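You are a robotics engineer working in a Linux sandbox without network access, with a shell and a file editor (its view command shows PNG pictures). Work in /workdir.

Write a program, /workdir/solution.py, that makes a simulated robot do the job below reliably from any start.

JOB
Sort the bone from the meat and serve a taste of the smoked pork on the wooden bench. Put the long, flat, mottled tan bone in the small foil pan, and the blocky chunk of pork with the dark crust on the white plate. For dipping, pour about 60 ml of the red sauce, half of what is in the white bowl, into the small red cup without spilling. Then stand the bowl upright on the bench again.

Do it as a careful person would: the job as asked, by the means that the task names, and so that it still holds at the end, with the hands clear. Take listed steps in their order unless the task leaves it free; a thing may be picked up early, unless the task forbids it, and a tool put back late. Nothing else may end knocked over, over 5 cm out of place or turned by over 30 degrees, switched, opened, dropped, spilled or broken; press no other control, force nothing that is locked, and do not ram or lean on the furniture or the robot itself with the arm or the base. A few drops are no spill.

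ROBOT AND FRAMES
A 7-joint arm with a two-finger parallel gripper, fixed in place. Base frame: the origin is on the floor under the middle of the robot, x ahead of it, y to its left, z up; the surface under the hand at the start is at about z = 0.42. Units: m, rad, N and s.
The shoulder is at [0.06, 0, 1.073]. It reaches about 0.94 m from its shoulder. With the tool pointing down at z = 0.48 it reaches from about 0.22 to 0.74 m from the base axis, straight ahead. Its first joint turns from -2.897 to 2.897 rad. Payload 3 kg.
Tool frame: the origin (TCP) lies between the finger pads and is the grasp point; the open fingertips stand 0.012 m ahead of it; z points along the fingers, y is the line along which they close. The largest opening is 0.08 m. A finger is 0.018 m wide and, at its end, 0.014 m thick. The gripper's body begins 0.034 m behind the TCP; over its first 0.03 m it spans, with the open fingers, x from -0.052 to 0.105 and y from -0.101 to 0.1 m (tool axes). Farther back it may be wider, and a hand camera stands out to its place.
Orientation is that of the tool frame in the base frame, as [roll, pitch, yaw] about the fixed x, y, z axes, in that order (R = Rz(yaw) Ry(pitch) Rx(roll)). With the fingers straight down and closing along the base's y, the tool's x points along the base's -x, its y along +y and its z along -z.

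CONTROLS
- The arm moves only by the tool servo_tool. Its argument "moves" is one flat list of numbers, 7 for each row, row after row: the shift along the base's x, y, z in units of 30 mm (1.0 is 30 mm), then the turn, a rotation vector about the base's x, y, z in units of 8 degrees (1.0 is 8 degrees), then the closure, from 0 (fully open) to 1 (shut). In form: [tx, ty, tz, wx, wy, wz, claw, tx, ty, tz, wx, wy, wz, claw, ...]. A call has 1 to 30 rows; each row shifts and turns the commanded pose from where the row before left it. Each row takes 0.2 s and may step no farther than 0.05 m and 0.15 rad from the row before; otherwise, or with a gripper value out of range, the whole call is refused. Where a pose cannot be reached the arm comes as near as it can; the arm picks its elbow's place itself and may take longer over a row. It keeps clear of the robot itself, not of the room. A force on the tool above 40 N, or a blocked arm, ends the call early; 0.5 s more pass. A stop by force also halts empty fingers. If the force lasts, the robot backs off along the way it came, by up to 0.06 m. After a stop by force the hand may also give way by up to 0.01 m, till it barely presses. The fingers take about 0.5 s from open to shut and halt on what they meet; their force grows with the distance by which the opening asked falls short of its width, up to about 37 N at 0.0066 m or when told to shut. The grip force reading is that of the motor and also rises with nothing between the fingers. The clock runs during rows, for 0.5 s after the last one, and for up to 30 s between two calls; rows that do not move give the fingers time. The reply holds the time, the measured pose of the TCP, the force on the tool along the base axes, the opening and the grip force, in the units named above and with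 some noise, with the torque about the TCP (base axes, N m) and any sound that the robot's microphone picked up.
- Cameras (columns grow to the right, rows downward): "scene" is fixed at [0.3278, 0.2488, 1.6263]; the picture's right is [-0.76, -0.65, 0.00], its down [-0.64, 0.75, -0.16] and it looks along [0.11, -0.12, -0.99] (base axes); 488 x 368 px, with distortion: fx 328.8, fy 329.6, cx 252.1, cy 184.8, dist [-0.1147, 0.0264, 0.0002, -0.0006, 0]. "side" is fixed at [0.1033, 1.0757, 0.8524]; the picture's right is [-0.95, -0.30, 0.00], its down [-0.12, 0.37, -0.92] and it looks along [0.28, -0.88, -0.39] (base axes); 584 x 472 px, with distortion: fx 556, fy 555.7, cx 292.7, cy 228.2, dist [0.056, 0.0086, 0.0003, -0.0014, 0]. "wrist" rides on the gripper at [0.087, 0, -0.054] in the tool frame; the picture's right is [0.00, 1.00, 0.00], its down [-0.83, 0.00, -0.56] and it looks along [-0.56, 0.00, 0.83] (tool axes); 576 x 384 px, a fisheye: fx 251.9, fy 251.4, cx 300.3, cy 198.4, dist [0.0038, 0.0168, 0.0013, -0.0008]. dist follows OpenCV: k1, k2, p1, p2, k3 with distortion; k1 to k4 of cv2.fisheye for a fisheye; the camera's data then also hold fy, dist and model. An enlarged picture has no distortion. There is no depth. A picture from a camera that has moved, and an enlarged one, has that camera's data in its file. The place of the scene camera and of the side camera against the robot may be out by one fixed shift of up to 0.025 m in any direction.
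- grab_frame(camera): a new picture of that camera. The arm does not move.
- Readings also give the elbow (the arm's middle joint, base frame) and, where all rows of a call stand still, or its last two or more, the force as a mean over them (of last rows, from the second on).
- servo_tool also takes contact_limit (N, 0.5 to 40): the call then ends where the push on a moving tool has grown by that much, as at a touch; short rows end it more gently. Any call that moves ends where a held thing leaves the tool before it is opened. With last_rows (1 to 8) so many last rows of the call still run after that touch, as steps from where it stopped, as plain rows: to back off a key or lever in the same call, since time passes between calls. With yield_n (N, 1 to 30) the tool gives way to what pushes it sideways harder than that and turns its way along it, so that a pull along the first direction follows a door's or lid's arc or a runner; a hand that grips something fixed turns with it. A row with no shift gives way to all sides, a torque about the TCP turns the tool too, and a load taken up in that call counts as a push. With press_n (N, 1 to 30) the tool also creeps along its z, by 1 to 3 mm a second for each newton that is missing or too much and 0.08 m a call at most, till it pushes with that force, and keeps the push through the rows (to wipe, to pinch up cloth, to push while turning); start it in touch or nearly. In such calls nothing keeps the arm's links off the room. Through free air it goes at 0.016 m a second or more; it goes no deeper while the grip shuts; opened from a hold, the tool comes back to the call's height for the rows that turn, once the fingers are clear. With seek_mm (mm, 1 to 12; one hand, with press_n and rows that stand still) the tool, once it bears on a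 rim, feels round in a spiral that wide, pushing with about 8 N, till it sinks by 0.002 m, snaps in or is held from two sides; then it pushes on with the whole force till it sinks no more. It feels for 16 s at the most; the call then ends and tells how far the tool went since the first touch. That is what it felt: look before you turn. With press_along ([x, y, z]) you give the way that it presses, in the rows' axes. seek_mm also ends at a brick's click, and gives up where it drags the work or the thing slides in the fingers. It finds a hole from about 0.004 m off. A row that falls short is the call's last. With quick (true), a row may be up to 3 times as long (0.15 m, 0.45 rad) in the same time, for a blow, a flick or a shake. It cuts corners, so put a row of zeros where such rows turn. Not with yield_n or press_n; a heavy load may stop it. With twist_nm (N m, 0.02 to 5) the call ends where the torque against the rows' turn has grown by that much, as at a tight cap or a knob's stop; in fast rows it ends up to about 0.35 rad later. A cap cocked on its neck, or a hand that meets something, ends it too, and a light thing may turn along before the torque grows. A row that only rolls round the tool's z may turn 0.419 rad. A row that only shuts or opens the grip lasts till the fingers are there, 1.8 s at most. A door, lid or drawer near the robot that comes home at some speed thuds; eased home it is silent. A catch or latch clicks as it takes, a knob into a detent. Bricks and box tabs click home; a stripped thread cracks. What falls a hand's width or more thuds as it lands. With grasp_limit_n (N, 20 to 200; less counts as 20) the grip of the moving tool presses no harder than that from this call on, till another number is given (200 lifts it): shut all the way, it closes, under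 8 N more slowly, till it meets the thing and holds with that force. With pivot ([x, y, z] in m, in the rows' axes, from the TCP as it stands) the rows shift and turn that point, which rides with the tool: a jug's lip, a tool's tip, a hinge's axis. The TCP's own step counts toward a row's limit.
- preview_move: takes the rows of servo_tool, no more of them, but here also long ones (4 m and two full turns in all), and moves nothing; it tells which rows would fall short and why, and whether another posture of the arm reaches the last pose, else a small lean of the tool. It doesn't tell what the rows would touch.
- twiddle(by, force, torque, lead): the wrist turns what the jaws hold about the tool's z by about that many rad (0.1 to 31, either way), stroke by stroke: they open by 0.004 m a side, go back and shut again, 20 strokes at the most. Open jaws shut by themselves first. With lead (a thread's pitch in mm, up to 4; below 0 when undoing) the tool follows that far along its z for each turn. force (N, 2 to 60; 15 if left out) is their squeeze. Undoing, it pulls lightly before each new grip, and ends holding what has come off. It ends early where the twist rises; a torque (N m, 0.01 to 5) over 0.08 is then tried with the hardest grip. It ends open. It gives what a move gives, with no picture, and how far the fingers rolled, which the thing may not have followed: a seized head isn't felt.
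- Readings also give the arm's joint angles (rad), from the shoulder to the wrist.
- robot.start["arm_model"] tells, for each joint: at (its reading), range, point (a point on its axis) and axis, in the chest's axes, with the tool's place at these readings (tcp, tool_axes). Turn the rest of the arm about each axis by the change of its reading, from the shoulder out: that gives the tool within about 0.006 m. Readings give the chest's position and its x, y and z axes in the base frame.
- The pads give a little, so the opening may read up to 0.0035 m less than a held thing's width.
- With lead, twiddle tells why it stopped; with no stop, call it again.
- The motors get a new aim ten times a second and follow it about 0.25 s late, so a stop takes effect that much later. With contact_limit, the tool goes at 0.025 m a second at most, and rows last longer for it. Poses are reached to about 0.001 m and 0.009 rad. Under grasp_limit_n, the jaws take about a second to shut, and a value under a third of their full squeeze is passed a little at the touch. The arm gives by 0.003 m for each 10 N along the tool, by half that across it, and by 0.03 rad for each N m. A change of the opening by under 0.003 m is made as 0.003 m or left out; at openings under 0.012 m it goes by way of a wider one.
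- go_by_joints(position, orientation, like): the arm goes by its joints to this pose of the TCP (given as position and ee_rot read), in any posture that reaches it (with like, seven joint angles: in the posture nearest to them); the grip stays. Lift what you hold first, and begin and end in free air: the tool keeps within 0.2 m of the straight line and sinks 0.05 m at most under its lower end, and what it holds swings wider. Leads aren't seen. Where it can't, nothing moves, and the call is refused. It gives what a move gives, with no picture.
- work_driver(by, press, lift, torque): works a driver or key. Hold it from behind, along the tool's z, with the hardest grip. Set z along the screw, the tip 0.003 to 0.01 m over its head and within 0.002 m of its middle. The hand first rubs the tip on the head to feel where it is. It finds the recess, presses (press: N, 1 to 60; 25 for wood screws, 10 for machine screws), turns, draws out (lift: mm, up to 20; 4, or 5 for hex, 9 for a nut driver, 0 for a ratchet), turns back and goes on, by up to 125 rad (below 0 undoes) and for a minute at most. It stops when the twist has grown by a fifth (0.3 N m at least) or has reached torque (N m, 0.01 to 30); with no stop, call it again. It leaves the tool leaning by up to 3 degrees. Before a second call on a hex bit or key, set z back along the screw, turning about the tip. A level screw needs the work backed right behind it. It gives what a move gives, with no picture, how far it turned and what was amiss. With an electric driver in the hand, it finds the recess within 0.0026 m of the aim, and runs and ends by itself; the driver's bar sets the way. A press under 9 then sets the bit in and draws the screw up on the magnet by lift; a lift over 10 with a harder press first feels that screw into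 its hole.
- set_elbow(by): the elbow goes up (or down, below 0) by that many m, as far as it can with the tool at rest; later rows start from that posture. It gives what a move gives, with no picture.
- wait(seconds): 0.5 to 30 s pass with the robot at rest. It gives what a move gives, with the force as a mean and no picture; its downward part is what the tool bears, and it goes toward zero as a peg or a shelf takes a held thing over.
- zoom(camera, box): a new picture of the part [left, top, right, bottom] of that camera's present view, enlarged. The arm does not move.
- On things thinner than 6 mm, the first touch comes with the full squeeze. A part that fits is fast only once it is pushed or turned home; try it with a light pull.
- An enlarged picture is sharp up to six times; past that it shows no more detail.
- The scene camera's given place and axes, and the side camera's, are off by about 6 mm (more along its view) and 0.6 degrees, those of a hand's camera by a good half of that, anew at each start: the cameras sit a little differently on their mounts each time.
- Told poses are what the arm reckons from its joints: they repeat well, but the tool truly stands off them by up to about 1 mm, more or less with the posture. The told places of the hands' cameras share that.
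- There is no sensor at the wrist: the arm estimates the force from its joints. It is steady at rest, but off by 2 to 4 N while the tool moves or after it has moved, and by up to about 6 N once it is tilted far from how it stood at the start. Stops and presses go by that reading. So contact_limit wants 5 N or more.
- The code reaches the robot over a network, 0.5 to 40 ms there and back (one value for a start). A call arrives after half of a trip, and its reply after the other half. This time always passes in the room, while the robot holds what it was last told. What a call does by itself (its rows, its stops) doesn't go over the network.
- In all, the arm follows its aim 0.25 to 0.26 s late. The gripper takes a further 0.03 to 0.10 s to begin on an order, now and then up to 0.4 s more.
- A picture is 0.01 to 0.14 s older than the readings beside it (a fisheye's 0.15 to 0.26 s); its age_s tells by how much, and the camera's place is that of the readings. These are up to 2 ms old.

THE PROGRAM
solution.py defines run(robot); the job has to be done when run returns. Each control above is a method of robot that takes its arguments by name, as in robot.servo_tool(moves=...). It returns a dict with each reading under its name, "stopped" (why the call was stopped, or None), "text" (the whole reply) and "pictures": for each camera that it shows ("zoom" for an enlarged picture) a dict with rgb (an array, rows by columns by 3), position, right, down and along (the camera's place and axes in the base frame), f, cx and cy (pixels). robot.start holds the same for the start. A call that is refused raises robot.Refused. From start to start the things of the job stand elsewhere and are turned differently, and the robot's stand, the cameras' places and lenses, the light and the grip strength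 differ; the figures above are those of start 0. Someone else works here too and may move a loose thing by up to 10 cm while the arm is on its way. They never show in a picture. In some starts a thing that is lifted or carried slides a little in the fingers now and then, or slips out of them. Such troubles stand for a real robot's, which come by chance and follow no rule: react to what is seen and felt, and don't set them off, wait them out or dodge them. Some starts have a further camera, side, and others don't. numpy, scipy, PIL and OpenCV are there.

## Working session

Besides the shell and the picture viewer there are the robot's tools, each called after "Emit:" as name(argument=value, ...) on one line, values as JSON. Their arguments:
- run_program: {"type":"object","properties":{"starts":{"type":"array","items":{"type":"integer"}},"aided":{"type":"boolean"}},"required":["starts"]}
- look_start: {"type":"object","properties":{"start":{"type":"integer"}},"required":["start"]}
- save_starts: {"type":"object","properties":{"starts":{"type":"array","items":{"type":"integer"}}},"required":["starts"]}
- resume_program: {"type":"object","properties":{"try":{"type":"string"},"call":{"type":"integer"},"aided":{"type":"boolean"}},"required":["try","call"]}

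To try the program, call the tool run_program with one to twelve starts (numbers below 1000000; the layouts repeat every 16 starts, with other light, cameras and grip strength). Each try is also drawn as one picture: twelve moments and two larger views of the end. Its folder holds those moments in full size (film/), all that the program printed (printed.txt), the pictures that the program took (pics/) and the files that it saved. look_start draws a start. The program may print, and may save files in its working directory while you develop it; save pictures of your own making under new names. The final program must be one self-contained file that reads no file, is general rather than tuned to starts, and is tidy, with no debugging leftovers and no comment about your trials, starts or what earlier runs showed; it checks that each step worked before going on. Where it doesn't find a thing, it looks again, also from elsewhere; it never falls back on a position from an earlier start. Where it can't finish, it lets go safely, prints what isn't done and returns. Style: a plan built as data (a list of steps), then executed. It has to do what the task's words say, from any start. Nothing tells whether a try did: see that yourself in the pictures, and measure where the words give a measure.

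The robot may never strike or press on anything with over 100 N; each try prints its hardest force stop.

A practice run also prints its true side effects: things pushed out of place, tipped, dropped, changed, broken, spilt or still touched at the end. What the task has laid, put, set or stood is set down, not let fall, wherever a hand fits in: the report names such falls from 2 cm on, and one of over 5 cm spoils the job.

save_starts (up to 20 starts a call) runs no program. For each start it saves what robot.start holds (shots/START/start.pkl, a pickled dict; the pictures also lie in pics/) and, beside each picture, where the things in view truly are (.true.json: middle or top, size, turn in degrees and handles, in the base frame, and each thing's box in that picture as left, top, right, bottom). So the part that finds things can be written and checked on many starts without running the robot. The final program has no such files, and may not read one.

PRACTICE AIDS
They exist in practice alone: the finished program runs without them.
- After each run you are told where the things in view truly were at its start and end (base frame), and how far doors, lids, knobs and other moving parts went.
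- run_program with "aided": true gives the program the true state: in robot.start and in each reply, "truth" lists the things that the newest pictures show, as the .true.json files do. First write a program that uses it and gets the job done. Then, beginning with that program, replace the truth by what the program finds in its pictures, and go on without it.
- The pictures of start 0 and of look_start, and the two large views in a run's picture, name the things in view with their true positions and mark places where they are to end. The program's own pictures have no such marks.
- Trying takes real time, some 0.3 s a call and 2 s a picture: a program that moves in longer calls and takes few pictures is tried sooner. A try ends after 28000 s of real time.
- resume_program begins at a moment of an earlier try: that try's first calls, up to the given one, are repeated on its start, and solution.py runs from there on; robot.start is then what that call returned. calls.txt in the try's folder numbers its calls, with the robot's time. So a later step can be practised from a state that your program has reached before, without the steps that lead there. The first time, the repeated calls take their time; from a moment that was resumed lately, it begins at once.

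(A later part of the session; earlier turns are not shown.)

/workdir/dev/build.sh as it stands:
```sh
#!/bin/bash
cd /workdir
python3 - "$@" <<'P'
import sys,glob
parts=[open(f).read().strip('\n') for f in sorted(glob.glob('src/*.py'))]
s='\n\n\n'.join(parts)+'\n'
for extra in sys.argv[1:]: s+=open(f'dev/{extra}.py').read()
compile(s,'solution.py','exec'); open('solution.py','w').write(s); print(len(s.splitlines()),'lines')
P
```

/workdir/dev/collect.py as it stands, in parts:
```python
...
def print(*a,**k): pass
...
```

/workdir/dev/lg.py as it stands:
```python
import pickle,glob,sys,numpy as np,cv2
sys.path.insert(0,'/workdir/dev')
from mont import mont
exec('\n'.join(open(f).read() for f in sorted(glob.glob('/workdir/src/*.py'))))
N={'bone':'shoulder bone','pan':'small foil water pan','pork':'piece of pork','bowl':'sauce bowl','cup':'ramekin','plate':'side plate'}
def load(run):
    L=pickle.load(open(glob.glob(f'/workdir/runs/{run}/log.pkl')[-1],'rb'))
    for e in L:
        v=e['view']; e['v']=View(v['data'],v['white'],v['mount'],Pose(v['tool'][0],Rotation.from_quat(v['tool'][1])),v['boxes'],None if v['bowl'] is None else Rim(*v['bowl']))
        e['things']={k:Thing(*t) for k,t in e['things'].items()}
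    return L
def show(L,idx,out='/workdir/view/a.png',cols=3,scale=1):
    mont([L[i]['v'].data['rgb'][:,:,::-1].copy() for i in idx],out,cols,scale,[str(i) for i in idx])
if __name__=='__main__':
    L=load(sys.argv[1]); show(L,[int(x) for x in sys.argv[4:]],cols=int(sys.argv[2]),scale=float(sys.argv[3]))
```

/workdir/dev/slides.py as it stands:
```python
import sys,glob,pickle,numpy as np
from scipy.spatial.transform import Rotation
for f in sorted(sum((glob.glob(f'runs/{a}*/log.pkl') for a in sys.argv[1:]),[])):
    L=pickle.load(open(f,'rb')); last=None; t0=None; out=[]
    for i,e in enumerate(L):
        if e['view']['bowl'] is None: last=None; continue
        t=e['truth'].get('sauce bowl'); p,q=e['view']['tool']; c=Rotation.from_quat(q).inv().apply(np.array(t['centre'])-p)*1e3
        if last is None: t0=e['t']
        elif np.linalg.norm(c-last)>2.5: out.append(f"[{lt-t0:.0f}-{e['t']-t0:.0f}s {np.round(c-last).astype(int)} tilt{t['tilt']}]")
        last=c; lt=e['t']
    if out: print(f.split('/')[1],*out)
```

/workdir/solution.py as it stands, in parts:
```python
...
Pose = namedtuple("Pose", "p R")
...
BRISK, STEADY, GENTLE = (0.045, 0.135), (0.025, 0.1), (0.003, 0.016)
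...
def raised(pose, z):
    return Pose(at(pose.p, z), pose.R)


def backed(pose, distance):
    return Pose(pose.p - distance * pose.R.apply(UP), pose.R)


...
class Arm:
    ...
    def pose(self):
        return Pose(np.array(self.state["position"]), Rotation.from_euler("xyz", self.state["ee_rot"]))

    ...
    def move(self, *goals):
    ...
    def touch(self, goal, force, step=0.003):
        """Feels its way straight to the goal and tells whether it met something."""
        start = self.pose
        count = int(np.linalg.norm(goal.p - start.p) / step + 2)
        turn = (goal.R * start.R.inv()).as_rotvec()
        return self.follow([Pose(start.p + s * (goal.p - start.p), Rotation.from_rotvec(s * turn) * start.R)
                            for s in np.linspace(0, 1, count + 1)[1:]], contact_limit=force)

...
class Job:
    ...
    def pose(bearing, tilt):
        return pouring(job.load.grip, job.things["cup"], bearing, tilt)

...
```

View /workdir/view/a.png

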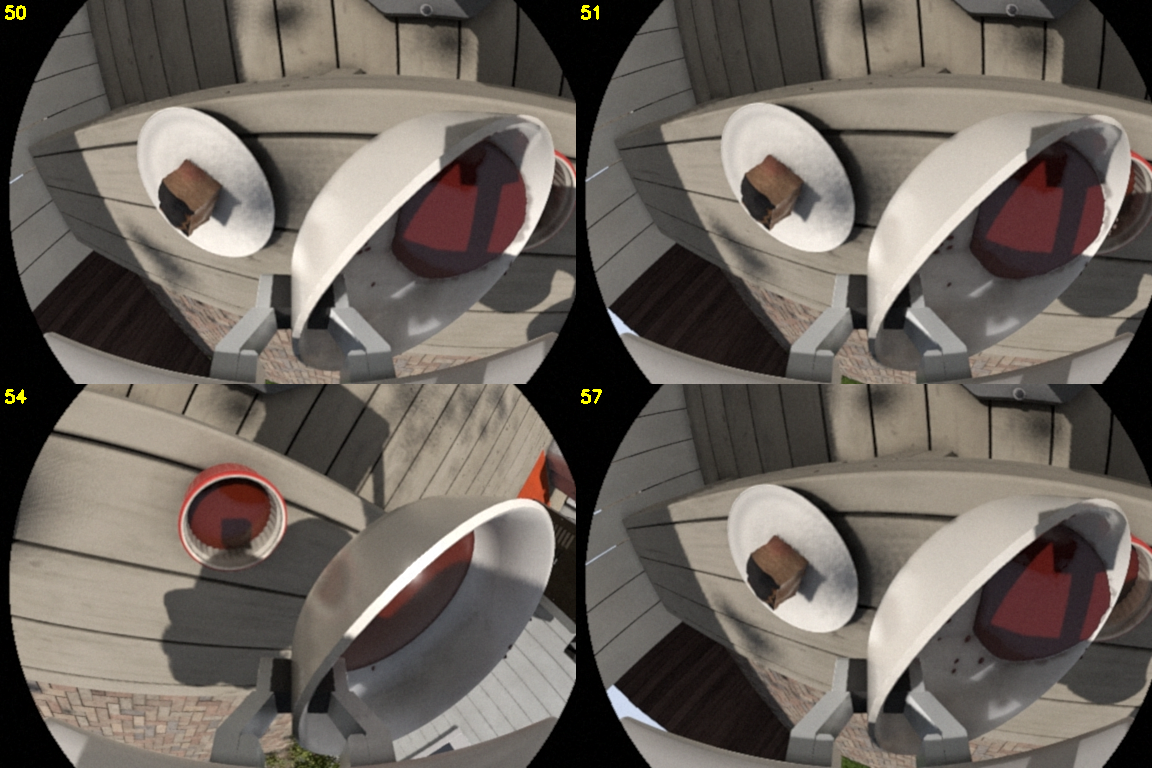

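```bash
cd /workdir && cat dev/mont.py; for s in 113 117; do echo == $s; ls runs/048_start$s/pics | grep png | tr '\n' ' '; echo; awk '{printf "%s:%s:%s ", $1,$2,substr($4,1,1)}' runs/048_start$s/calls.txt | cut -c1100-; echo; done; cat runs/048_start113/pics/$(ls runs/048_start113/pics | grep json | tail -1)
```

```text
import sys,cv2,numpy as np
def mont(files,out,cols=4,scale=1.0,labels=None):
    ims=[cv2.imread(f) if isinstance(f,str) else f for f in files]
    h=max(i.shape[0] for i in ims);w=max(i.shape[1] for i in ims)
    rows=(len(ims)+cols-1)//cols
    M=np.zeros((rows*h,cols*w,3),np.uint8)
    for k,i in enumerate(ims):
        r,c=divmod(k,cols);M[r*h:r*h+i.shape[0],c*w:c*w+i.shape[1]]=i
        lab=labels[k] if labels else str(k)
        cv2.putText(M,lab,(c*w+4,r*h+18),0,0.55,(0,255,255),2)
    if scale!=1: M=cv2.resize(M,None,fx=scale,fy=scale,interpolation=cv2.INTER_AREA if scale<1 else cv2.INTER_CUBIC)
    cv2.imwrite(out,M)
if __name__=='__main__':
    import os
    fs=sys.argv[4:]
    mont(fs,sys.argv[1],int(sys.argv[2]),float(sys.argv[3]),[os.path.basename(f)[:-4] for f in fs])
== 113
000_scene.png 000_side.png 000_wrist.png 003_wrist.png 006_wrist.png 008_wrist.png 011_wrist.png 013_wrist.png 014_zoom.png 016_wrist.png 017_zoom.png 020_wrist.png 021_zoom.png 023_wrist.png 027_wrist.png 028_wrist.png 033_wrist.png 041_wrist.png 042_wrist.png 044_wrist.png 055_wrist.png 058_wrist.png 061_wrist.png 062_wrist.png 066_wrist.png 074_wrist.png 077_wrist.png 078_wrist.png 082_wrist.png 089_wrist.png 092_wrist.png 093_wrist.png 097_wrist.png 106_wrist.png 108_wrist.png 111_wrist.png 112_wrist.png 116_wrist.png 123_wrist.png 124_wrist.png 126_wrist.png 136_wrist.png 138_wrist.png 140_wrist.png 142_wrist.png 143_zoom.png 148_wrist.png 149_wrist.png 151_wrist.png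 156_wrist.png 163_wrist.png 165_wrist.png 167_wrist.png 171_wrist.png 172_wrist.png 174_wrist.png 179_wrist.png 189_wrist.png 190_wrist.png 197_wrist.png 201_wrist.png 203_wrist.png 205_wrist.png 207_wrist.png 209_wrist.png 211_wrist.png 223_wrist.png 224_zoom.png 225_wrist.png 232_wrist.png 236_wrist.png 238_wrist.png 240_wrist.png 242_wrist.png 244_wrist.png 257_wrist.png 258_zoom.png 266_wrist.png 276_wrist.png 277_zoom.png 279_wrist.png 280_zoom.png 
g 106:191.9:p 107:197.8:s 108:201.0:s 109:203.9:s 110:205.5:s 111:206.8:s 112:208.3:s 113:208.3:g 114:212.2:s 115:212.2:g 116:214.7:s 117:214.7:g 118:215.9:s 119:215.9:g 120:216.0:z 121:217.4:s 122:217.8:p 123:219.5:s 124:219.5:g 125:219.6:g 126:223.8:s 127:223.8:g 128:225.6:s 129:227.9:s 130:231.1:s 131:231.1:g 132:237.0:s 133:238.0:w 134:240.3:s 135:242.0:s 136:245.0:s 137:245.0:g 138:247.8:s 139:247.8:g 140:249.4:s 141:249.4:g 142:250.6:s 143:250.9:p 144:252.6:s 145:252.7:g 146:252.8:g 147:256.9:s 148:257.0:g 149:258.6:s 150:260.7:s 151:263.8:s 152:263.8:g 153:271.4:s 154:272.1:s 155:278.6:s 156:285.1:s 157:291.8:s 158:298.3:s 159:304.8:s 160:304.8:g 161:305.0:g 162:306.2:p 163:312.7:s 164:319.4:s 165:325.9:s 166:327.0:s 167:327.0:g 168:334.6:s 169:337.8:s 170:337.8:g 171:341.4:s 172:341.4:g 173:344.0:s 174:344.0:g 175:347.0:s 176:347.0:g 177:349.6:s 178:349.6:g 179:352.3:s 180:352.3:g 181:354.4:s 182:358.9:w 183:364.2:s 184:370.8:s 185:373.9:s 186:380.6:s 187:387.1:s 188:393.6:s 189:395.8:s 190:395.8:g 191:395.9:z 192:396.2:g 193:397.5:p 194:404.0:s 195:410.5:s 196:417.0:s 197:418.5:s 198:418.5:g 199:426.1:s 200:429.1:s 201:429.1:g 202:434.6:s 203:434.6:g 204:437.2:s 205:437.2:g 206:439.9:s 207:439.9:g 208:442.5:s 209:442.5:g 210:444.6:s 211:449.1:w 212:455.7:s 213:456.4:s 214:462.9:s 215:466.0:s 216:472.5:s 217:479.1:s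 218:485.6:s 219:487.7:s 220:487.7:g 221:487.8:z 222:489.1:s 223:495.6:s 224:502.1:s 225:508.6:s 226:515.2:s 227:519.7:s 228:519.7:g 229:521.7:s 230:521.7:p 231:528.2:s 232:530.3:s 233:533.4:s 234:535.0:s 235:536.1:s 236:538.2:s 237:538.2:g 238:538.3:z 239:541.0:s 240:541.0:g 241:541.1:z 242:542.7:s 

== 117
000_scene.png 000_side.png 000_wrist.png 003_wrist.png 006_wrist.png 008_wrist.png 011_wrist.png 013_wrist.png 014_zoom.png 016_wrist.png 017_zoom.png 020_wrist.png 021_zoom.png 023_wrist.png 026_wrist.png 028_wrist.png 033_wrist.png 034_wrist.png 038_wrist.png 046_wrist.png 047_wrist.png 049_wrist.png 060_wrist.png 062_wrist.png 065_wrist.png 068_wrist.png 069_wrist.png 073_wrist.png 082_wrist.png 085_wrist.png 086_wrist.png 088_wrist.png 098_wrist.png 100_wrist.png 103_wrist.png 105_wrist.png 106_zoom.png 110_wrist.png 111_wrist.png 114_wrist.png 118_wrist.png 126_wrist.png 127_wrist.png 135_wrist.png 139_wrist.png 141_wrist.png 143_wrist.png 145_wrist.png 147_wrist.png 150_wrist.png 162_wrist.png 163_zoom.png 164_wrist.png 171_wrist.png 175_wrist.png 177_wrist.png 189_wrist.png 199_wrist.png 201_wrist.png 203_wrist.png 207_wrist.png 208_wrist.png 210_wrist.png 214_wrist.png 221_wrist.png 222_zoom.png 223_wrist.png 230_wrist.png 234_wrist.png 236_wrist.png 238_wrist.png 240_wrist.png 242_wrist.png 244_wrist.png 257_wrist.png 258_zoom.png 265_wrist.png 274_wrist.png 275_zoom.png 277_wrist.png 278_zoom.png 
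6:208.4:p 107:215.0:s 108:221.5:s 109:228.0:s 110:229.9:s 111:229.9:g 112:237.5:s 113:240.7:s 114:240.7:g 115:244.3:s 116:244.3:g 117:247.3:s 118:247.3:g 119:250.0:s 120:250.0:g 121:252.7:s 122:252.8:g 123:255.7:s 124:255.7:g 125:257.9:s 126:262.4:w 127:268.0:s 128:274.5:s 129:277.4:s 130:283.9:s 131:290.5:s 132:297.0:s 133:298.5:s 134:298.5:g 135:298.7:z 136:299.0:g 137:300.2:p 138:306.7:s 139:313.4:s 140:320.0:s 141:321.5:s 142:321.5:g 143:329.2:s 144:332.1:s 145:332.1:g 146:337.8:s 147:337.8:g 148:344.6:s 149:351.1:s 150:354.3:s 151:355.3:w 152:356.2:s 153:362.8:s 154:369.3:s 155:375.8:s 156:377.1:s 157:377.1:g 158:380.9:s 159:380.9:p 160:387.4:s 161:389.8:s 162:392.7:s 163:394.2:s 164:395.4:s 165:398.1:s 166:398.1:g 167:400.3:s 168:400.3:g 169:401.5:s 170:401.5:g 171:402.7:s 172:403.1:p 173:404.8:s 174:404.8:g 175:405.0:g 176:409.2:s 177:409.2:g 178:410.6:s 179:412.8:s 180:415.9:s 181:415.9:g 182:423.4:s 183:429.9:s 184:436.5:s 185:443.0:s 186:445.3:s 187:445.3:g 188:445.4:z 189:445.7:g 190:447.0:p 191:453.6:s 192:460.1:s 193:466.6:s 194:467.7:s 195:467.7:g 196:475.4:s 197:478.5:s 198:478.6:g 199:484.1:s 200:484.2:g 201:486.9:s 202:486.9:g 203:489.9:s 204:489.9:g 205:492.5:s 206:492.5:g 207:495.4:s 208:495.5:g 209:497.6:s 210:502.1:w 211:508.6:s 212:510.1:s 213:516.8:s 214:519.9:s 215:526.4:s 216:532.9:s 217:539.5:s 218:541.4:s 219:541.4:g 220:541.5:z 221:542.7:s 222:549.2:s 223:555.7:s 224:562.2:s 225:563.0:s 226:563.0:g 227:565.0:s 228:565.0:p 229:571.7:s 230:573.6:s 231:576.5:s 232:578.0:s 233:579.2:s 234:581.1:s 235:581.1:g 236:581.2:z 237:583.8:s 238:583.8:g 239:584.0:z 240:585.8:s 

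{"position": [0.2999, -0.2213, 0.6642], "right": [0.6774, 0.7356, 0.0015], "down": [0.6071, -0.5601, 0.5637], "along": [0.4154, -0.3809, -0.826], "f": 843.4, "cx": 277.1, "cy": 510.4, "age_s": 0.239}
```

```bash
cd /workdir && P=runs/048_start113/pics; python3 dev/mont.py view/a.png 3 0.85 $P/148_wrist.png $P/151_wrist.png $P/156_wrist.png $P/163_wrist.png $P/165_wrist.png $P/167_wrist.png $P/179_wrist.png $P/276_wrist.png $P/279_wrist.png; P=runs/048_start117/pics; python3 dev/mont.py view/b.png 3 0.85 $P/147_wrist.png $P/150_wrist.png $P/162_wrist.png $P/164_wrist.png $P/171_wrist.png $P/175_wrist.png $P/177_wrist.png $P/189_wrist.png $P/199_wrist.png
```

```text
(no output)
```

View /workdir/view/a.png

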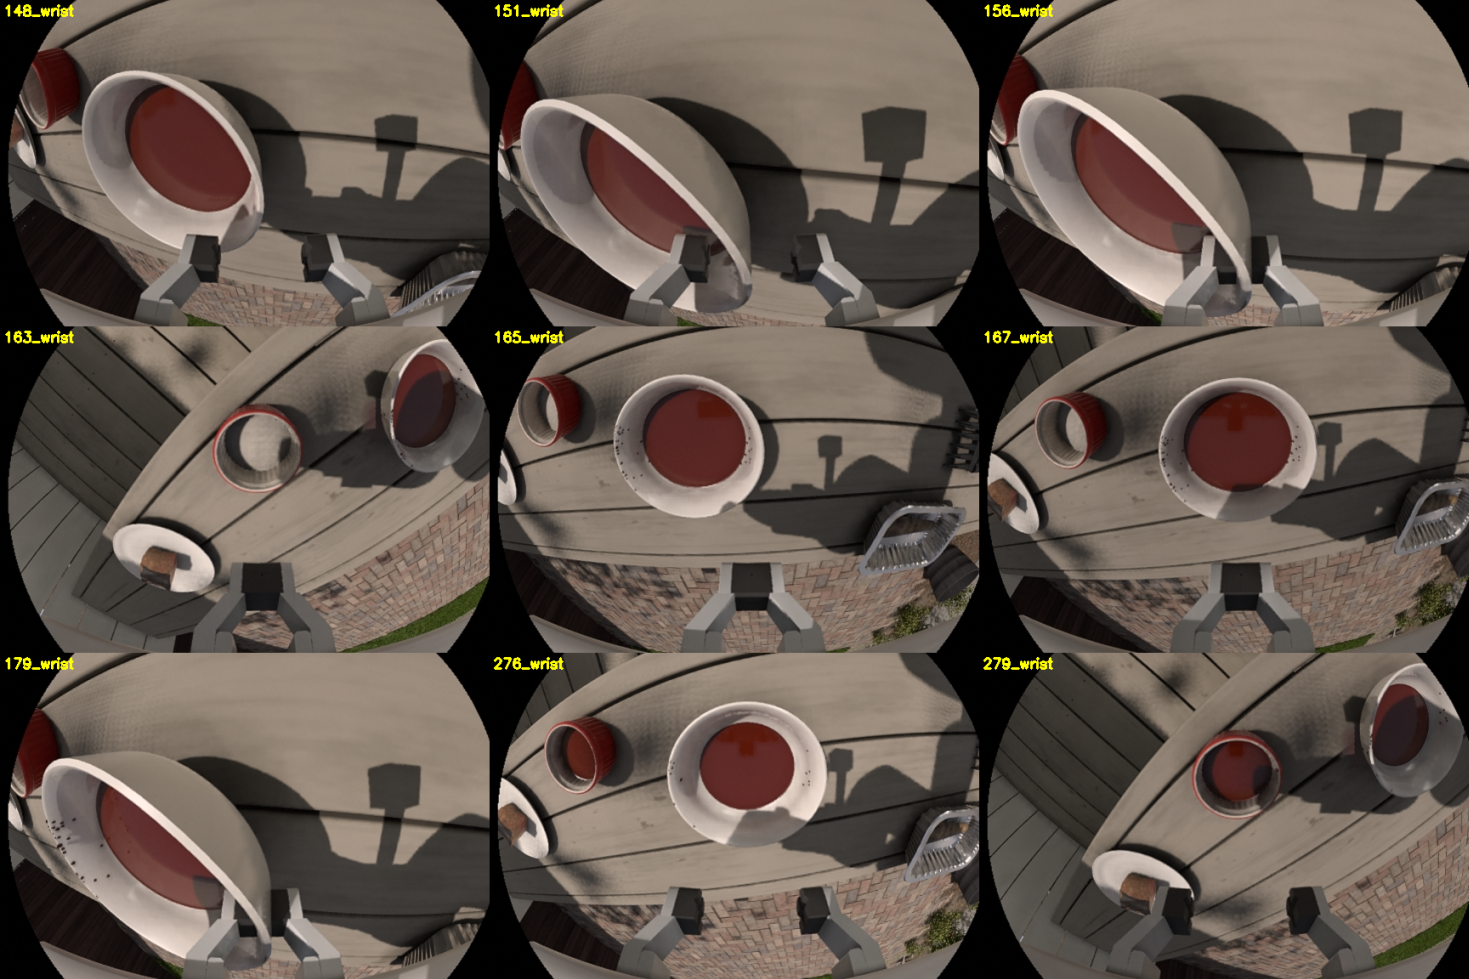

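View /workdir/view/b.png

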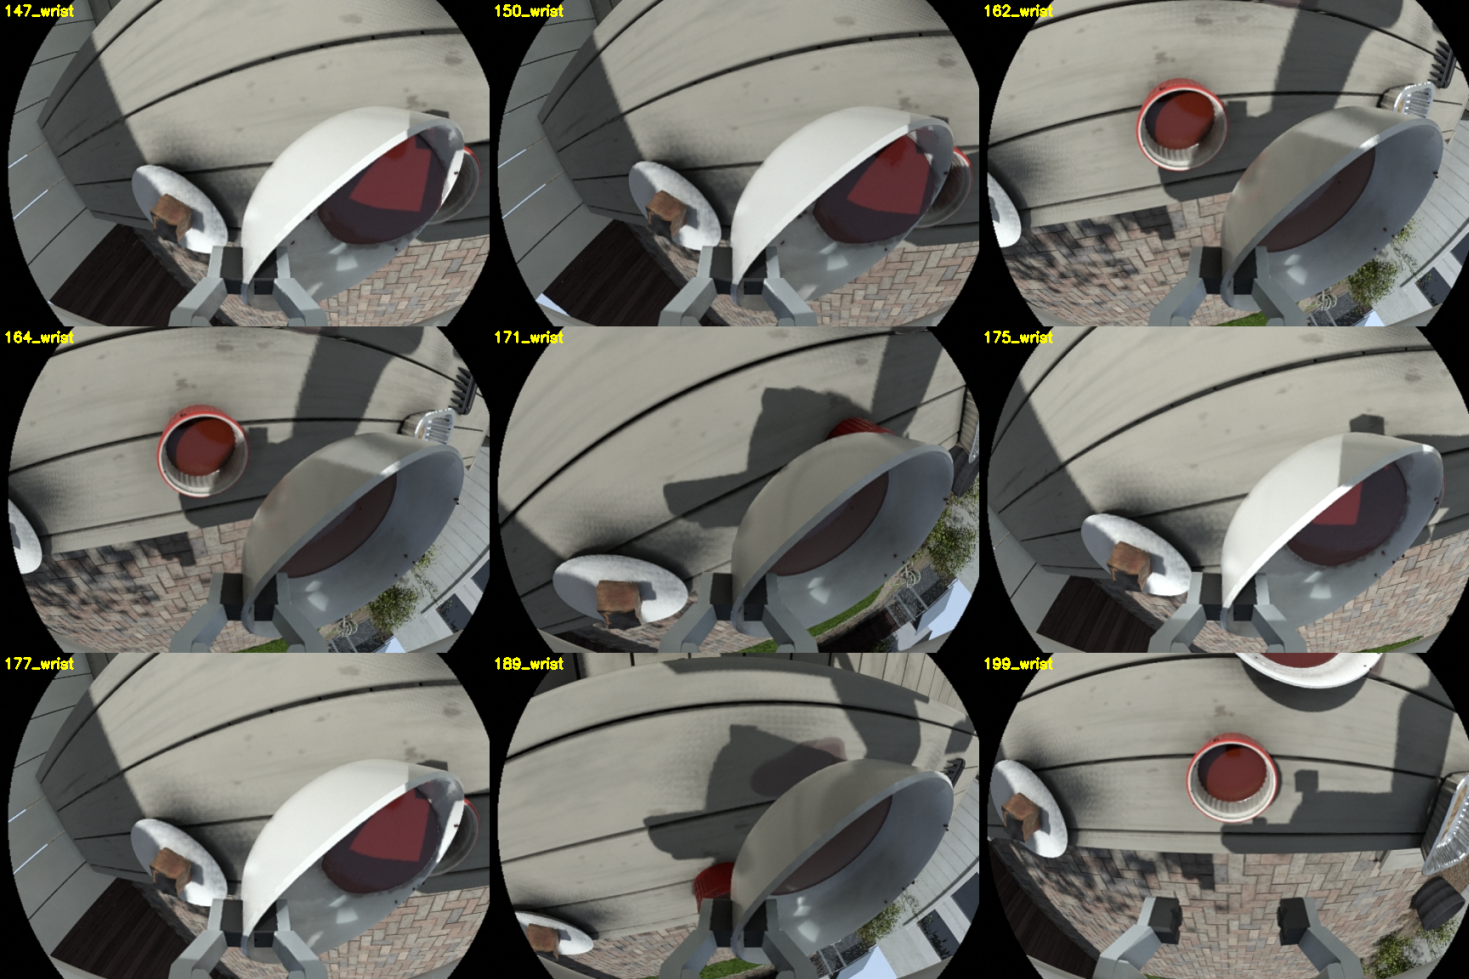

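```bash
cd /workdir && P=runs/048_start117/pics; python3 dev/mont.py view/b.png 3 0.85 $P/110_wrist.png $P/114_wrist.png $P/118_wrist.png $P/126_wrist.png $P/135_wrist.png $P/201_wrist.png $P/210_wrist.png $P/214_wrist.png $P/274_wrist.png; python3 dev/slides.py 0 2>&1 | tail -40; ls dev; ls runs | wc -l
```

```text
009_start36 [0-6s [0 1 6] tilt25]
019_start33 [7-22s [0 0 4] tilt26]
019_start45 [0-7s [2 0 3] tilt3]
024_start71 [0-35s [1 0 7] tilt2] [0-29s [0 0 4] tilt4]
028_start74 [0-40s [-1  0  9] tilt0]
047_start97 [0-40s [ 0  1 11] tilt1] [174-218s [-1  1  9] tilt1]
base.py
build.sh
cam.py
collect.py
data.py
ev1.py
ev10.py
ev11.py
ev2.py
ev3.py
ev3b.py
ev4.py
ev5.py
ev6.py
ev7.py
ev8.py
ev9.py
exp_body.py
exp_flip.py
exp_j.py
exp_pour.py
exp_prev.py
exp_rel.py
exp_replay.py
exp_slide.py
fk.py
grips.py
held.py
j6.py
lev.py
lg.py
mont.py
moves.py
porkcol.py
porkev.py
porkev2.py
porkset.py
slide.sh
slides.py
slips.py
solution_v1.py
sum.sh
tail.py
unw.py
154
```

View /workdir/view/b.png

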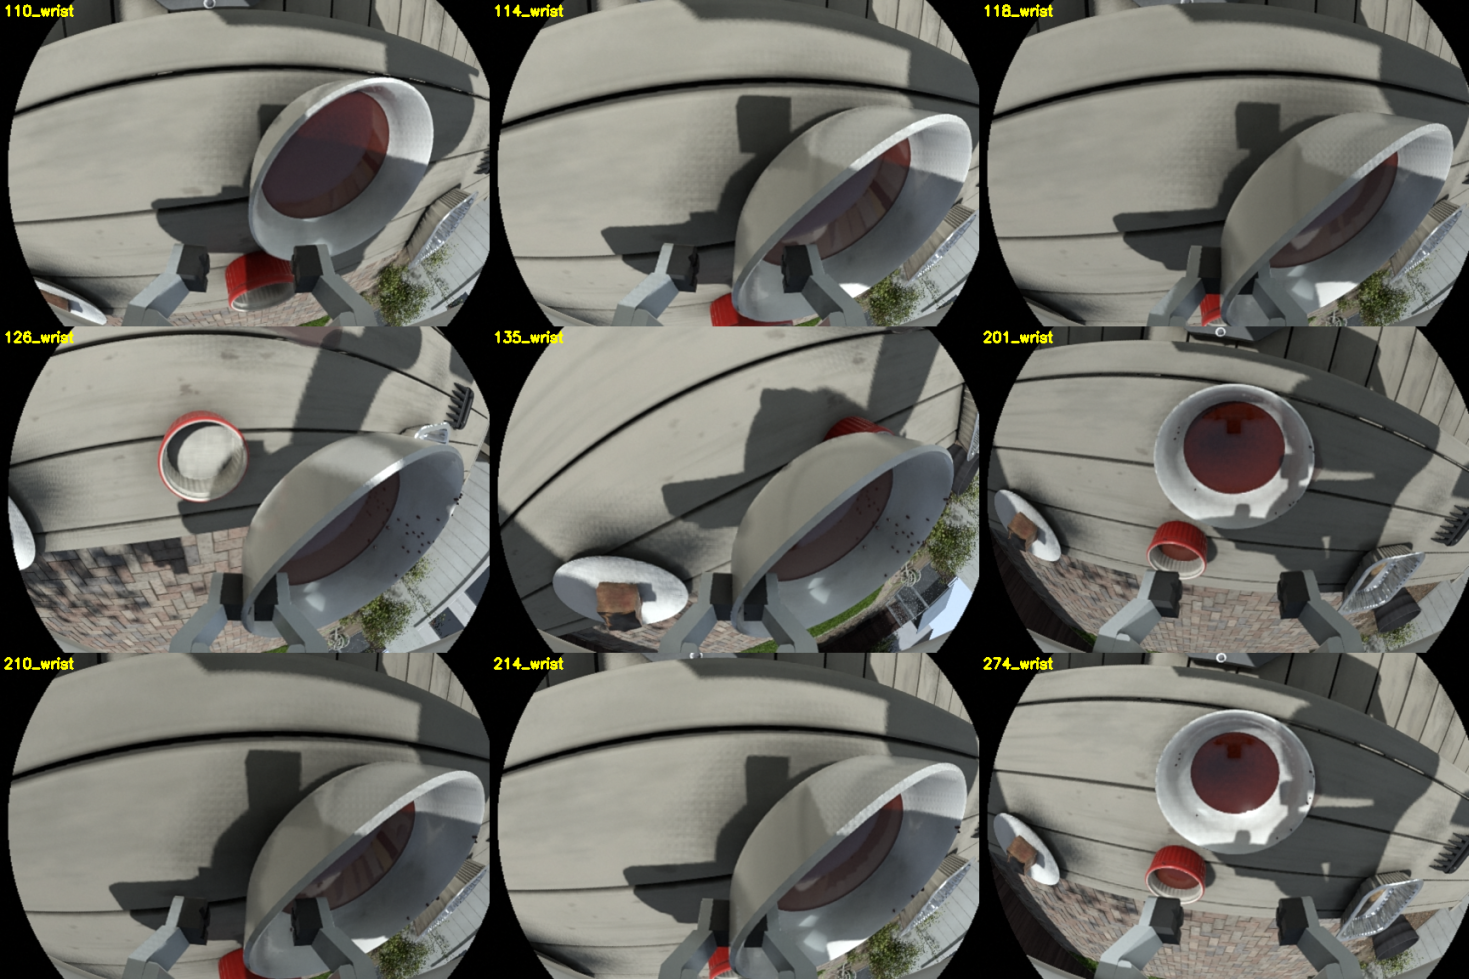

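```bash
cd /workdir && cat dev/exp_slide.py dev/slide.sh; ls runs | awk -F_ '{print $1}' | uniq -c | tr '\n' ';'; for d in runs/*/; do if grep -q "exp_slide\|def slide_test\|SLIDE" $d/solution.py 2>/dev/null; then echo $d; fi; done
```

```text
def run(robot):
    job=Job(robot); arm=job.arm; arm.claw=0.5
    job.white=np.float32(WHITE); job.mount=np.array(MOUNT)
    def tr(): return [t for t in robot.grab_frame(camera='wrist')['truth'] if t['name']=='sauce bowl'][0]
    def rep(tag):
        t=tr(); print(tag,np.round(arm.pose.R.inv().apply(t['centre']-arm.pose.p)*1e3),t['tilt'],arm.gap,end=' | ')
    c=np.array(tr()['centre']); b=np.arctan2(c[1]-arm.pose.p[1],c[0]-arm.pose.p[0])
    side=1 if abs(wrap(b+np.pi/2-heading_of(arm.pose)))<1 else -1
    R=tipped(0.0,-np.radians(FLARE))*pointing_down(side*np.pi/2)
    down=(tipped(0.0,-np.radians(14))*pointing_down(side*np.pi/2)).apply(UP)
    grip=inverse(Pose(np.array([0.0015-RADIUS["bowl"],0.0,HEIGHT["bowl"]])+DEPTH*down,R*Rotation.from_rotvec([0,np.radians(PITCH),0])))
    grasp=compose(frame(at(c,BENCH),b),inverse(grip))
    arm.move(backed(grasp,.05)); arm.touch(grasp,8); arm.fingers(0,6)
    job.load,arm.pace=Load('bowl',grip,arm.pose,arm.gap),GENTLE
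    arm.move(upright(job,at(c,BENCH+.025))); rep('lift'); feel_bowl(job); grip=job.load.grip
    def at_(z,d=0): 
        f=frame(at(c+d*toward(b),z),b); return compose(Pose(f.p,tipped(b,np.radians(TILT))*f.R),inverse(grip))
    arm.move(at_(.46)); rep('up')
    try: arm.move(at_(.54,.08)); rep('on')
    except Trouble as e: print(e)
#!/bin/bash
# usage: slide.sh RUN IDX "PARAMS"
cd /workdir; dev/build.sh exp_slide >/dev/null
python3 - "$@" >> solution.py <<'Q'
import sys;sys.path.insert(0,'/workdir/dev')
from lg import *
e=load(sys.argv[1])[int(sys.argv[2])]; v=e['v']; rim=v.bowl; tool=v.tool
lip=rim.centre-tool.p; lip-=(lip@rim.axis)*rim.axis; lip/=np.linalg.norm(lip)
g=compose(inverse(tool),Pose(section(rim,'bowl',0.).centre,Rotation.from_matrix(np.stack([lip,np.cross(rim.axis,lip),rim.axis],1))))
print(f"GP={g.p.tolist()};GQ={g.R.as_quat().tolist()};WHITE={v.white.tolist()};MOUNT={e['view']['mount'].tolist()}")
print("PACE=GENTLE;TILT=0;DEPTH=.016;FLARE=14;PITCH=0;"+sys.argv[3])
Q
      1 002;      1 003;      1 004;      8 005;      8 006;      1 007;      2 008;      6 009;      1 010;      1 011;      1 012;      1 013;      1 014;      1 015;      1 016;      1 017;      1 018;      6 019;      8 020;      8 021;      1 022;      6 023;      6 024;      1 025;      1 026;      1 027;      8 028;      1 029;      1 030;      1 031;      1 032;      1 033;      1 034;      1 035;      1 036;      1 037;      1 038;      8 039;      4 040;      3 041;      3 042;      8 043;      4 044;      4 045;      4 046;      8 047;     12 048;      3 049;
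```

```bash
cd /workdir && for d in runs/02[2567]_* runs/029_* runs/03[0-8]_*; do echo "$d: $(grep -E '^PACE=' $d/solution.py | cut -d';' -f6- ) :: $(head -c 300 $d/printed.txt | tr '\n' ' ')"; done; cat runs/030*/calls.txt | tail -15; ls runs/030*
```

```text
runs/022_start60:  :: start 103.6 [0.549 0.124 0.445] [0.591, 0.119, 0.437] 174.0 5 0.0478 open 106.8 [0.55  0.123 0.445] [0.59, 0.11, 0.431] 174.0 18 0.0629 0.01 107.7 [0.55  0.124 0.455] [0.589, 0.109, 0.437] 175.0 30 0.0629 0.02 108.7 [0.55  0.123 0.466] [0.586, 0.11, 0.43] 171.0 5 0.0629 0.04 109.6 [0.549 0.123 0.485
runs/025_start71:  :: {'stopped': "stopped in row 18: the arm was blocked (arm near the robot's body); the commanded pose is now the measured one", 't': 250.0, 'position': [0.3254, 0.2261, 0.5617], 'ee_rot': [-2.833, 0.014, -2.59], 'force': [0.2, 0.9, -4.5], 'wrist_torque': [0.1, 0.09, 0.05], 'finger_gap': 0.0039, 'finge
runs/026_start71:  :: [0.3993, 0.0953, 0.6102] [0.862, 0.934, -0.288, 2.494, 0.309, -0.08, 0.241] 0.45 1 every row is in reach 0.05 6 every row is in reach 0.012 22 every row is in reach 0.45 1 every row is in reach 0.05 6 every row is in reach 0.012 22 every row is in reach 0.45 1 every row is in reach 0.05 6 every row 
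runs/027_start71:  :: 
runs/029_start74:  :: start 188.6 [ -0. -58.  35.] 5 | up 196.0 [ -1. -58.  35.] 1 | on 206.3 [ -1. -59.  42.] 0 | 
runs/030_start74:  :: start 188.6 [  0. -58.  35.] 5 | tilt 194.2 [ -1. -59.  34.] 17 | up 201.5 [ -0. -59.  34.] 17 | on 211.8 [ -0. -59.  40.] 17 | 
runs/031_start74:  :: start 188.6 [  0. -58.  35.] 5 | tilt 191.6 [ -1. -59.  34.] 9 | up 198.9 [ -1. -59.  35.] 9 | on 209.2 [ -1. -59.  43.] 9 | 
runs/033_start74:  :: start 188.6 [  0. -58.  35.] 5 | tilt 193.8 [ -1. -59.  35.] 6 | up 201.1 [ -1. -59.  35.] 6 | on 211.4 [ -1. -58.  43.] 6 | 
runs/034_start74:  :: start 188.6 [  0. -58.  35.] 5 | up 196.1 [ -1. -59.  35.] 0 | 0 196.8 0.534 [ -1. -59.  35.] 0 0.004 [-1.3, 0.7, -2.3] [0.32, -0.08, 0.09]  1 197.5 0.529 [ -0. -61.  41.] 4 0.0043 [-2.1, -1.2, -7.9] [0.35, -0.17, 0.27]  2 198.6 0.528 [ -1. -58.  45.] 0 0.004 [-0.7, 1.4, -2.6] [0.14, -0.06, 0.11]  3
runs/035_start74: DEPTH=.023;FLARE=18 :: lift [  0. -59.  27.] 1 0.004 | up [ -0. -59.  28.] 1 0.004 | on [ -0. -59.  37.] 1 0.004 | 
runs/036_start74: DEPTH=.016 :: lift [  1. -58.  35.] 4 0.004 | up [  1. -59.  34.] 0 0.004 | on [  1. -59.  34.] 0 0.004 | 
runs/037_start70:  :: q [0.356, 0.939, -0.237, 2.524, 0.532, -0.11, 0.103] b151 tw-95 [(5, 'None'), (20, 'None')] b171 tw-82 [(5, 'row 5 (row 5: joint 5 at its end (1 is at the shoulder); short by 0.004 m and 0.035 rad; no clear posture reaches the last pose from here; it does wit'), (20, 'row 20 (row 20: joint 5 at its 
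runs/038_start70:  :: b-140: t25 e0.6 q3 0.08 q5 0.02 q6 -0.40 | t35 e1.2 q3 0.18 q5 -0.14 q6 -0.56 | the arm fell short of a pose [-0.393, 1.155, 0.248, 2.426, -0.058, -0.571, 0.538] b-130: t25 e0.3 q3 0.15 q5 0.12 q6 -0.44 | t35 e0.8 q3 0.23 q5 -0.11 q6 -0.56 | the arm fell short of a pose [-0.401, 1.168, 0.274, 2.457,
103 181.7 s grab_frame
104 183.1 s servo_tool
105 185.4 s servo_tool
106 188.6 s servo_tool
107 188.6 s grab_frame
108 188.6 s grab_frame
109 189.5 s grab_frame
110 194.2 s servo_tool
111 194.3 s grab_frame
112 200.8 s servo_tool
113 201.5 s servo_tool
114 201.5 s grab_frame
115 208.1 s servo_tool
116 211.8 s servo_tool
117 211.8 s grab_frame
calls.txt
film
film.png
pics
printed.txt
solution.py
```

```bash
cd /workdir && for r in 047_start97 028_start74 024_start71; do echo == $r; sed -n '/== take_bowl/,/rim.*cup/p' runs/$r/log.txt | grep -E "^   #|==" | cut -c1-150 | sed -n '5,22p'; done
```

```text
== 047_start97
   #136 t268.3 n2 p[0.4488, -0.096, 0.6095] e[3.138, 0.003, 2.906] F[1.3, 0.0, -0.4] gap0.0397 0.2  []
   #138 t270.4 n6 p[0.4533, -0.0138, 0.5159] e[-2.895, -0.003, 3.074] F[1.4, 0.6, -0.4] gap0.0397 0.0  []
   #141 t274.7 n18 p[0.4537, -0.027, 0.4697] e[-2.901, 0.002, 3.073] F[0.3, -0.1, 0.5] gap0.0397 0.1  []
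   #143 t277.0 n8 p[0.4526, -0.0263, 0.4652] e[-2.901, 0.002, 3.073] F[0.7, 0.0, 0.9] gap0.0397 0.1  []
   #144 t279.2 n7 p[0.4528, -0.0271, 0.4667] e[-2.88, -0.005, 3.074] F[1.1, 0.0, 4.1] gap0.0042 39.4  []
   #145 t282.3 n13 p[0.4529, -0.0252, 0.4893] e[-2.913, -0.002, 3.075] F[0.5, -0.1, -4.5] gap0.0038 38.8  []
   #147 t289.8 n30 p[0.4543, -0.0222, 0.5468] e[-2.841, -0.016, 3.07] F[0.5, 0.0, -4.5] gap0.0038 38.7  []
 289.8 == pour ()
   #148 t296.4 n30 p[0.4477, -0.0398, 0.5649] e[-2.838, -0.019, 3.019] F[0.6, 1.5, -3.6] gap0.0038 39.0  []
   #149 t302.9 n30 p[0.4243, -0.1055, 0.5754] e[-2.843, -0.017, 2.848] F[1.2, 0.8, -4.3] gap0.0038 38.9  []
   #150 t309.4 n30 p[0.3953, -0.1873, 0.5913] e[-2.838, -0.03, 2.627] F[0.6, -0.2, -3.1] gap0.0038 39.2  []
   #151 t316.0 n30 p[0.3715, -0.2545, 0.6056] e[-2.836, -0.024, 2.442] F[2.7, 0.8, -4.1] gap0.0038 38.6  []
   #152 t321.9 n27 p[0.3629, -0.2779, 0.6099] e[-2.838, -0.021, 2.382] F[0.2, 0.0, -3.7] gap0.0038 39.3  []
   #156 t329.9 n30 p[0.3826, -0.24, 0.597] e[-2.826, -0.028, 2.466] F[1.0, -0.5, -4.1] gap0.0038 38.8  []
   #157 t336.4 n30 p[0.4217, -0.1669, 0.5701] e[-2.835, -0.019, 2.644] F[0.1, -0.4, -3.6] gap0.0038 38.7  []
   #158 t342.9 n30 p[0.4429, -0.1257, 0.556] e[-2.821, -0.026, 2.733] F[1.2, -0.5, -4.1] gap0.0038 39.2  []
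   #159 t343.8 n2 p[0.4436, -0.1261, 0.5561] e[-2.827, -0.026, 2.733] F[1.2, 0.2, -3.6] gap0.0038 38.9  []
   #161 t351.4 n30 p[0.4323, -0.1462, 0.5603] e[3.103, 0.007, 2.74] F[0.9, 1.2, -3.9] gap0.0038 38.5  []
== 028_start74
   #94 t174.2 n3 p[0.4267, -0.0886, 0.6099] e[3.138, -0.002, 2.91] F[-1.8, 1.9, -0.8] gap0.0799 0.1  []
   #97 t175.6 n2 p[0.4268, -0.0886, 0.6099] e[3.138, -0.002, 2.908] F[-1.7, 1.9, -0.8] gap0.04 0.1  []
   #99 t177.5 n6 p[0.4465, -0.0084, 0.5164] e[-2.896, 0.006, 2.903] F[-0.1, 0.0, -0.6] gap0.04 0.0  []
   #102 t181.7 n18 p[0.4428, -0.0212, 0.4672] e[-2.894, -0.005, 2.9] F[-0.5, 1.0, 0.3] gap0.04 0.1  []
   #104 t183.1 n4 p[0.4435, -0.0207, 0.4656] e[-2.901, 0.002, 2.908] F[-1.3, 0.8, 1.2] gap0.04 0.1  []
   #105 t185.4 n7 p[0.4434, -0.0214, 0.4669] e[-2.885, 0.002, 2.907] F[-1.4, 0.4, 3.8] gap0.0043 37.3  []
   #106 t188.6 n13 p[0.445, -0.0232, 0.489] e[-2.918, 0.002, 2.908] F[-0.1, 2.2, -3.7] gap0.004 37.0  []
   #108 t195.8 n30 p[0.4456, -0.0188, 0.5471] e[-2.826, -0.005, 2.908] F[-0.1, 2.0, -2.8] gap0.004 37.3  []
 195.8 == pour ()
   #109 t202.3 n30 p[0.4374, -0.0361, 0.5632] e[-2.824, -0.007, 2.856] F[0.0, 1.7, -2.7] gap0.004 37.4  []
   #110 t208.8 n30 p[0.409, -0.098, 0.5761] e[-2.829, -0.002, 2.677] F[-0.5, 1.1, -2.9] gap0.004 36.6  []
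   #111 t215.4 n30 p[0.3738, -0.176, 0.5905] e[-2.827, -0.005, 2.443] F[-1.7, 0.0, -4.2] gap0.004 37.1  []
   #112 t221.9 n30 p[0.3413, -0.2405, 0.6055] e[-2.836, -0.005, 2.253] F[0.3, 1.5, -3.2] gap0.004 37.0  []
   #113 t228.2 n29 p[0.3291, -0.266, 0.6097] e[-2.829, -0.005, 2.183] F[0.3, 1.6, -2.8] gap0.004 36.9  []
   #117 t235.8 n30 p[0.3459, -0.2297, 0.5974] e[-2.84, 0.0, 2.302] F[-0.2, 1.1, -1.9] gap0.004 36.6  []
   #118 t242.3 n30 p[0.3845, -0.1569, 0.5712] e[-2.838, -0.012, 2.555] F[-0.3, -0.5, -2.7] gap0.004 37.0  []
   #119 t248.8 n30 p[0.4041, -0.1101, 0.5569] e[-2.834, -0.005, 2.702] F[-0.9, 1.9, -3.5] gap0.004 36.8  []
   #120 t250.2 n4 p[0.4046, -0.1104, 0.5554] e[-2.833, -0.002, 2.71] F[-0.5, 1.9, -3.4] gap0.004 37.1  []
== 024_start71
   #102 t182.9 n2 p[0.4423, 0.2559, 0.6093] e[-3.136, -0.002, -2.548] F[0.8, -0.7, 0.9] gap0.04 0.0  []
   #104 t184.8 n6 p[0.3949, 0.3238, 0.5161] e[-2.901, 0.002, -2.55] F[0.7, 1.3, -0.1] gap0.04 0.0  []
   #107 t189.1 n18 p[0.4027, 0.3125, 0.4675] e[-2.901, 0.002, -2.55] F[0.7, -0.2, 0.7] gap0.04 0.0  []
   #109 t190.7 n5 p[0.402, 0.3124, 0.4661] e[-2.897, -0.005, -2.559] F[0.6, 0.7, 0.2] gap0.04 0.0  []
   #110 t193.2 n7 p[0.403, 0.3129, 0.4675] e[-2.874, -0.005, -2.557] F[1.2, -0.8, 5.1] gap0.004 38.3  []
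   #111 t196.4 n13 p[0.4045, 0.3118, 0.4883] e[-2.92, 0.006, -2.555] F[0.3, 0.2, -4.9] gap0.0039 38.0  []
   #113 t203.7 n30 p[0.4038, 0.3168, 0.5467] e[-2.831, -0.031, -2.56] F[0.8, 0.0, -5.4] gap0.0039 38.0  []
   #114 t204.5 n1 p[0.4036, 0.3163, 0.5466] e[-2.827, -0.028, -2.555] F[0.7, 0.0, -3.9] gap0.0039 37.9  []
 204.5 == pour ()
   #115 t211.0 n30 p[0.4034, 0.2932, 0.5653] e[-2.824, -0.028, -2.607] F[0.8, 1.2, -4.7] gap0.0039 37.8  []
   #116 t217.5 n30 p[0.4015, 0.2171, 0.5822] e[-2.827, -0.026, -2.765] F[0.4, 1.0, -3.9] gap0.0039 37.9  []
   #117 t224.1 n30 p[0.3982, 0.1356, 0.6016] e[-2.831, -0.03, -2.934] F[1.6, 1.3, -4.1] gap0.0039 38.1  []
   #118 t230.6 n30 p[0.3998, 0.095, 0.6096] e[-2.826, -0.026, -3.028] F[0.1, 0.8, -4.4] gap0.0039 38.1  []
   #119 t231.5 n2 p[0.3993, 0.0952, 0.6101] e[-2.826, -0.026, -3.028] F[0.4, 0.9, -3.0] gap0.0039 38.3  []
   #123 t239.2 n30 p[0.3848, 0.1241, 0.6006] e[-2.833, 0.009, -2.932] F[0.4, 0.1, -3.8] gap0.0039 38.0  []
   #124 t245.7 n30 p[0.3489, 0.1951, 0.5735] e[-2.833, 0.008, -2.696] F[1.1, 0.6, -3.6] gap0.0039 37.6  []
   #125 t250.0 n30 p[0.3253, 0.2262, 0.5616] e[-2.833, 0.014, -2.59] F[0.2, 0.9, -4.5] gap0.0039 38.0 stopped in row 18: the arm was blocked (arm near
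   #127 t252.0 n2 p[0.3253, 0.2263, 0.5616] e[-2.84, 0.016, -2.59] F[-0.1, -0.2, -4.2] gap0.0039 38.0  []
```

```bash
cd /workdir && awk '{printf "%s:%s:%s ", $1,$2,substr($4,1,1)}' runs/048_start117/calls.txt | cut -c880-1130; echo; cat runs/034_start74/printed.txt | head -c 2500; tail -12 runs/034_start74/solution.py
```

```text
:g 87:162.5:z 88:164.0:s 89:164.3:p 90:166.1:s 91:166.1:g 92:166.2:g 93:170.4:s 94:170.4:g 95:172.7:s 96:174.6:s 97:177.9:s 98:178.0:g 99:185.3:s 100:191.9:s 101:198.4:s 102:204.9:s 103:207.0:s 104:207.1:g 105:207.2:g 106:208.4:p 107:215.0:s 108:221.5

start 188.6 [  0. -58.  35.] 5 | up 196.1 [ -1. -59.  35.] 0 | 0 196.8 0.534 [ -1. -59.  35.] 0 0.004 [-1.3, 0.7, -2.3] [0.32, -0.08, 0.09] 
1 197.5 0.529 [ -0. -61.  41.] 4 0.0043 [-2.1, -1.2, -7.9] [0.35, -0.17, 0.27] 
2 198.6 0.528 [ -1. -58.  45.] 0 0.004 [-0.7, 1.4, -2.6] [0.14, -0.06, 0.11] 
3 199.3 0.529 [ -0. -58.  46.] 0 0.004 [-0.8, 2.4, -3.0] [0.02, -0.13, 0.04] 
4 200.1 0.532 [ -0. -59.  45.] 0 0.004 [-0.2, 1.0, -3.7] [0.11, -0.06, 0.12] 
5 200.8 0.534 [ -0. -58.  46.] 0 0.004 [-0.5, 1.4, -2.9] [0.13, -0.03, 0.07] 
6 201.5 0.536 [ -0. -58.  46.] 0 0.004 [-0.9, 1.2, -3.8] [0.11, -0.04, 0.15] 
7 202.3 0.538 [ -0. -59.  46.] 0 0.004 [-0.5, 2.6, -3.5] [0.0, 0.02, 0.1] 
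8 203.0 0.54 [ -0. -59.  45.] 0 0.004 [0.7, 0.5, -3.3] [0.21, 0.16, -0.02] 
9 203.8 0.542 [ -0. -59.  46.] 0 0.004 [0.0, 0.7, -3.2] [0.18, 0.12, -0.02] 
    foot=compose(arm.pose,grip).p; lip=compose(arm.pose,grip).R.apply([1.,0,0]); b=np.arctan2(lip[1],lip[0])
    def at_(z,d=0): 
        f=frame(at(foot+d*toward(b),z),b); return compose(Pose(f.p,tipped(b,np.radians(TILT))*f.R),inverse(grip))
    if TILT: arm.move(at_(foot[2]+.003)); rep('tilt')
    arm.pace=PACE; arm.move(at_(OVERHEAD)); rep('up')
    if not STEPS: arm.move(at_(.54,.08)); rep('on')
    for k in range(STEPS):
        arm.follow([Pose(arm.pose.p+np.array(D),arm.pose.R)]); s=arm.state
        t=[t for t in robot.grab_frame(camera='wrist')['truth'] if t['name']=='sauce bowl'][0]
        print(k,s['t'],t['centre'][2],np.round(arm.pose.R.inv().apply(t['centre']-arm.pose.p)*1e3),t['tilt'],s['finger_gap'],s['force'],s['wrist_torque'],s.get('sound',''))
GP=[0.0, -0.05655950024970599, 0.06096929862941142];GQ=[0.7018361144661901, -0.7018361144661902, 0.08617463914053176, 0.08617463914053192];WHITE=[0.038614749908447266, 0.061875343322753906, 4.919426441192627];MOUNT=[0.0014365657447951196, 0.0015614496616610449, -0.00517211473056585]
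PACE=GENTLE;TILT=0;STEPS=0;STEPS=10;D=(0,0,.002)
```

```bash
cd /workdir && cat > dev/exp_grip.py <<'P'


def run(robot):
    arm=Arm(robot); arm.claw=0.5
    def rep(tag):
        t=[t for t in robot.grab_frame(camera='wrist')['truth'] if t['name']=='sauce bowl'][0]; s=arm.state
        print(tag,s['t'],np.round(arm.pose.R.inv().apply(t['centre']-arm.pose.p)*1e3),t['tilt'],arm.gap,s['finger_force'],s['force'][2])
    arm.touch(backed(arm.pose,-0.003-DEEP),5,0.0007)
    arm.claw=1.0
    arm.state=robot.servo_tool(moves=[v for c in np.linspace(.5,1,7)[1:].tolist()+[1.]*3 for v in [0.]*6+[c]],grasp_limit_n=G)
    arm.pace=GENTLE; p=arm.pose
    try:
        arm.move(raised(p,p.p[2]+.025)); rep('lift')
        arm.move(raised(p,p.p[2]+.082)); rep('up')
        arm.move(Pose(p.p+[0.06,-0.02,.1],p.R)); rep('on')
        arm.move(Pose(p.p+[0.12,-0.04,.14],p.R)); rep('on2')
    except Trouble as e: print(e); rep('x')
P
dev/build.sh exp_grip; echo "G=200;DEEP=0" >> solution.py
```

```text
1340 lines
```

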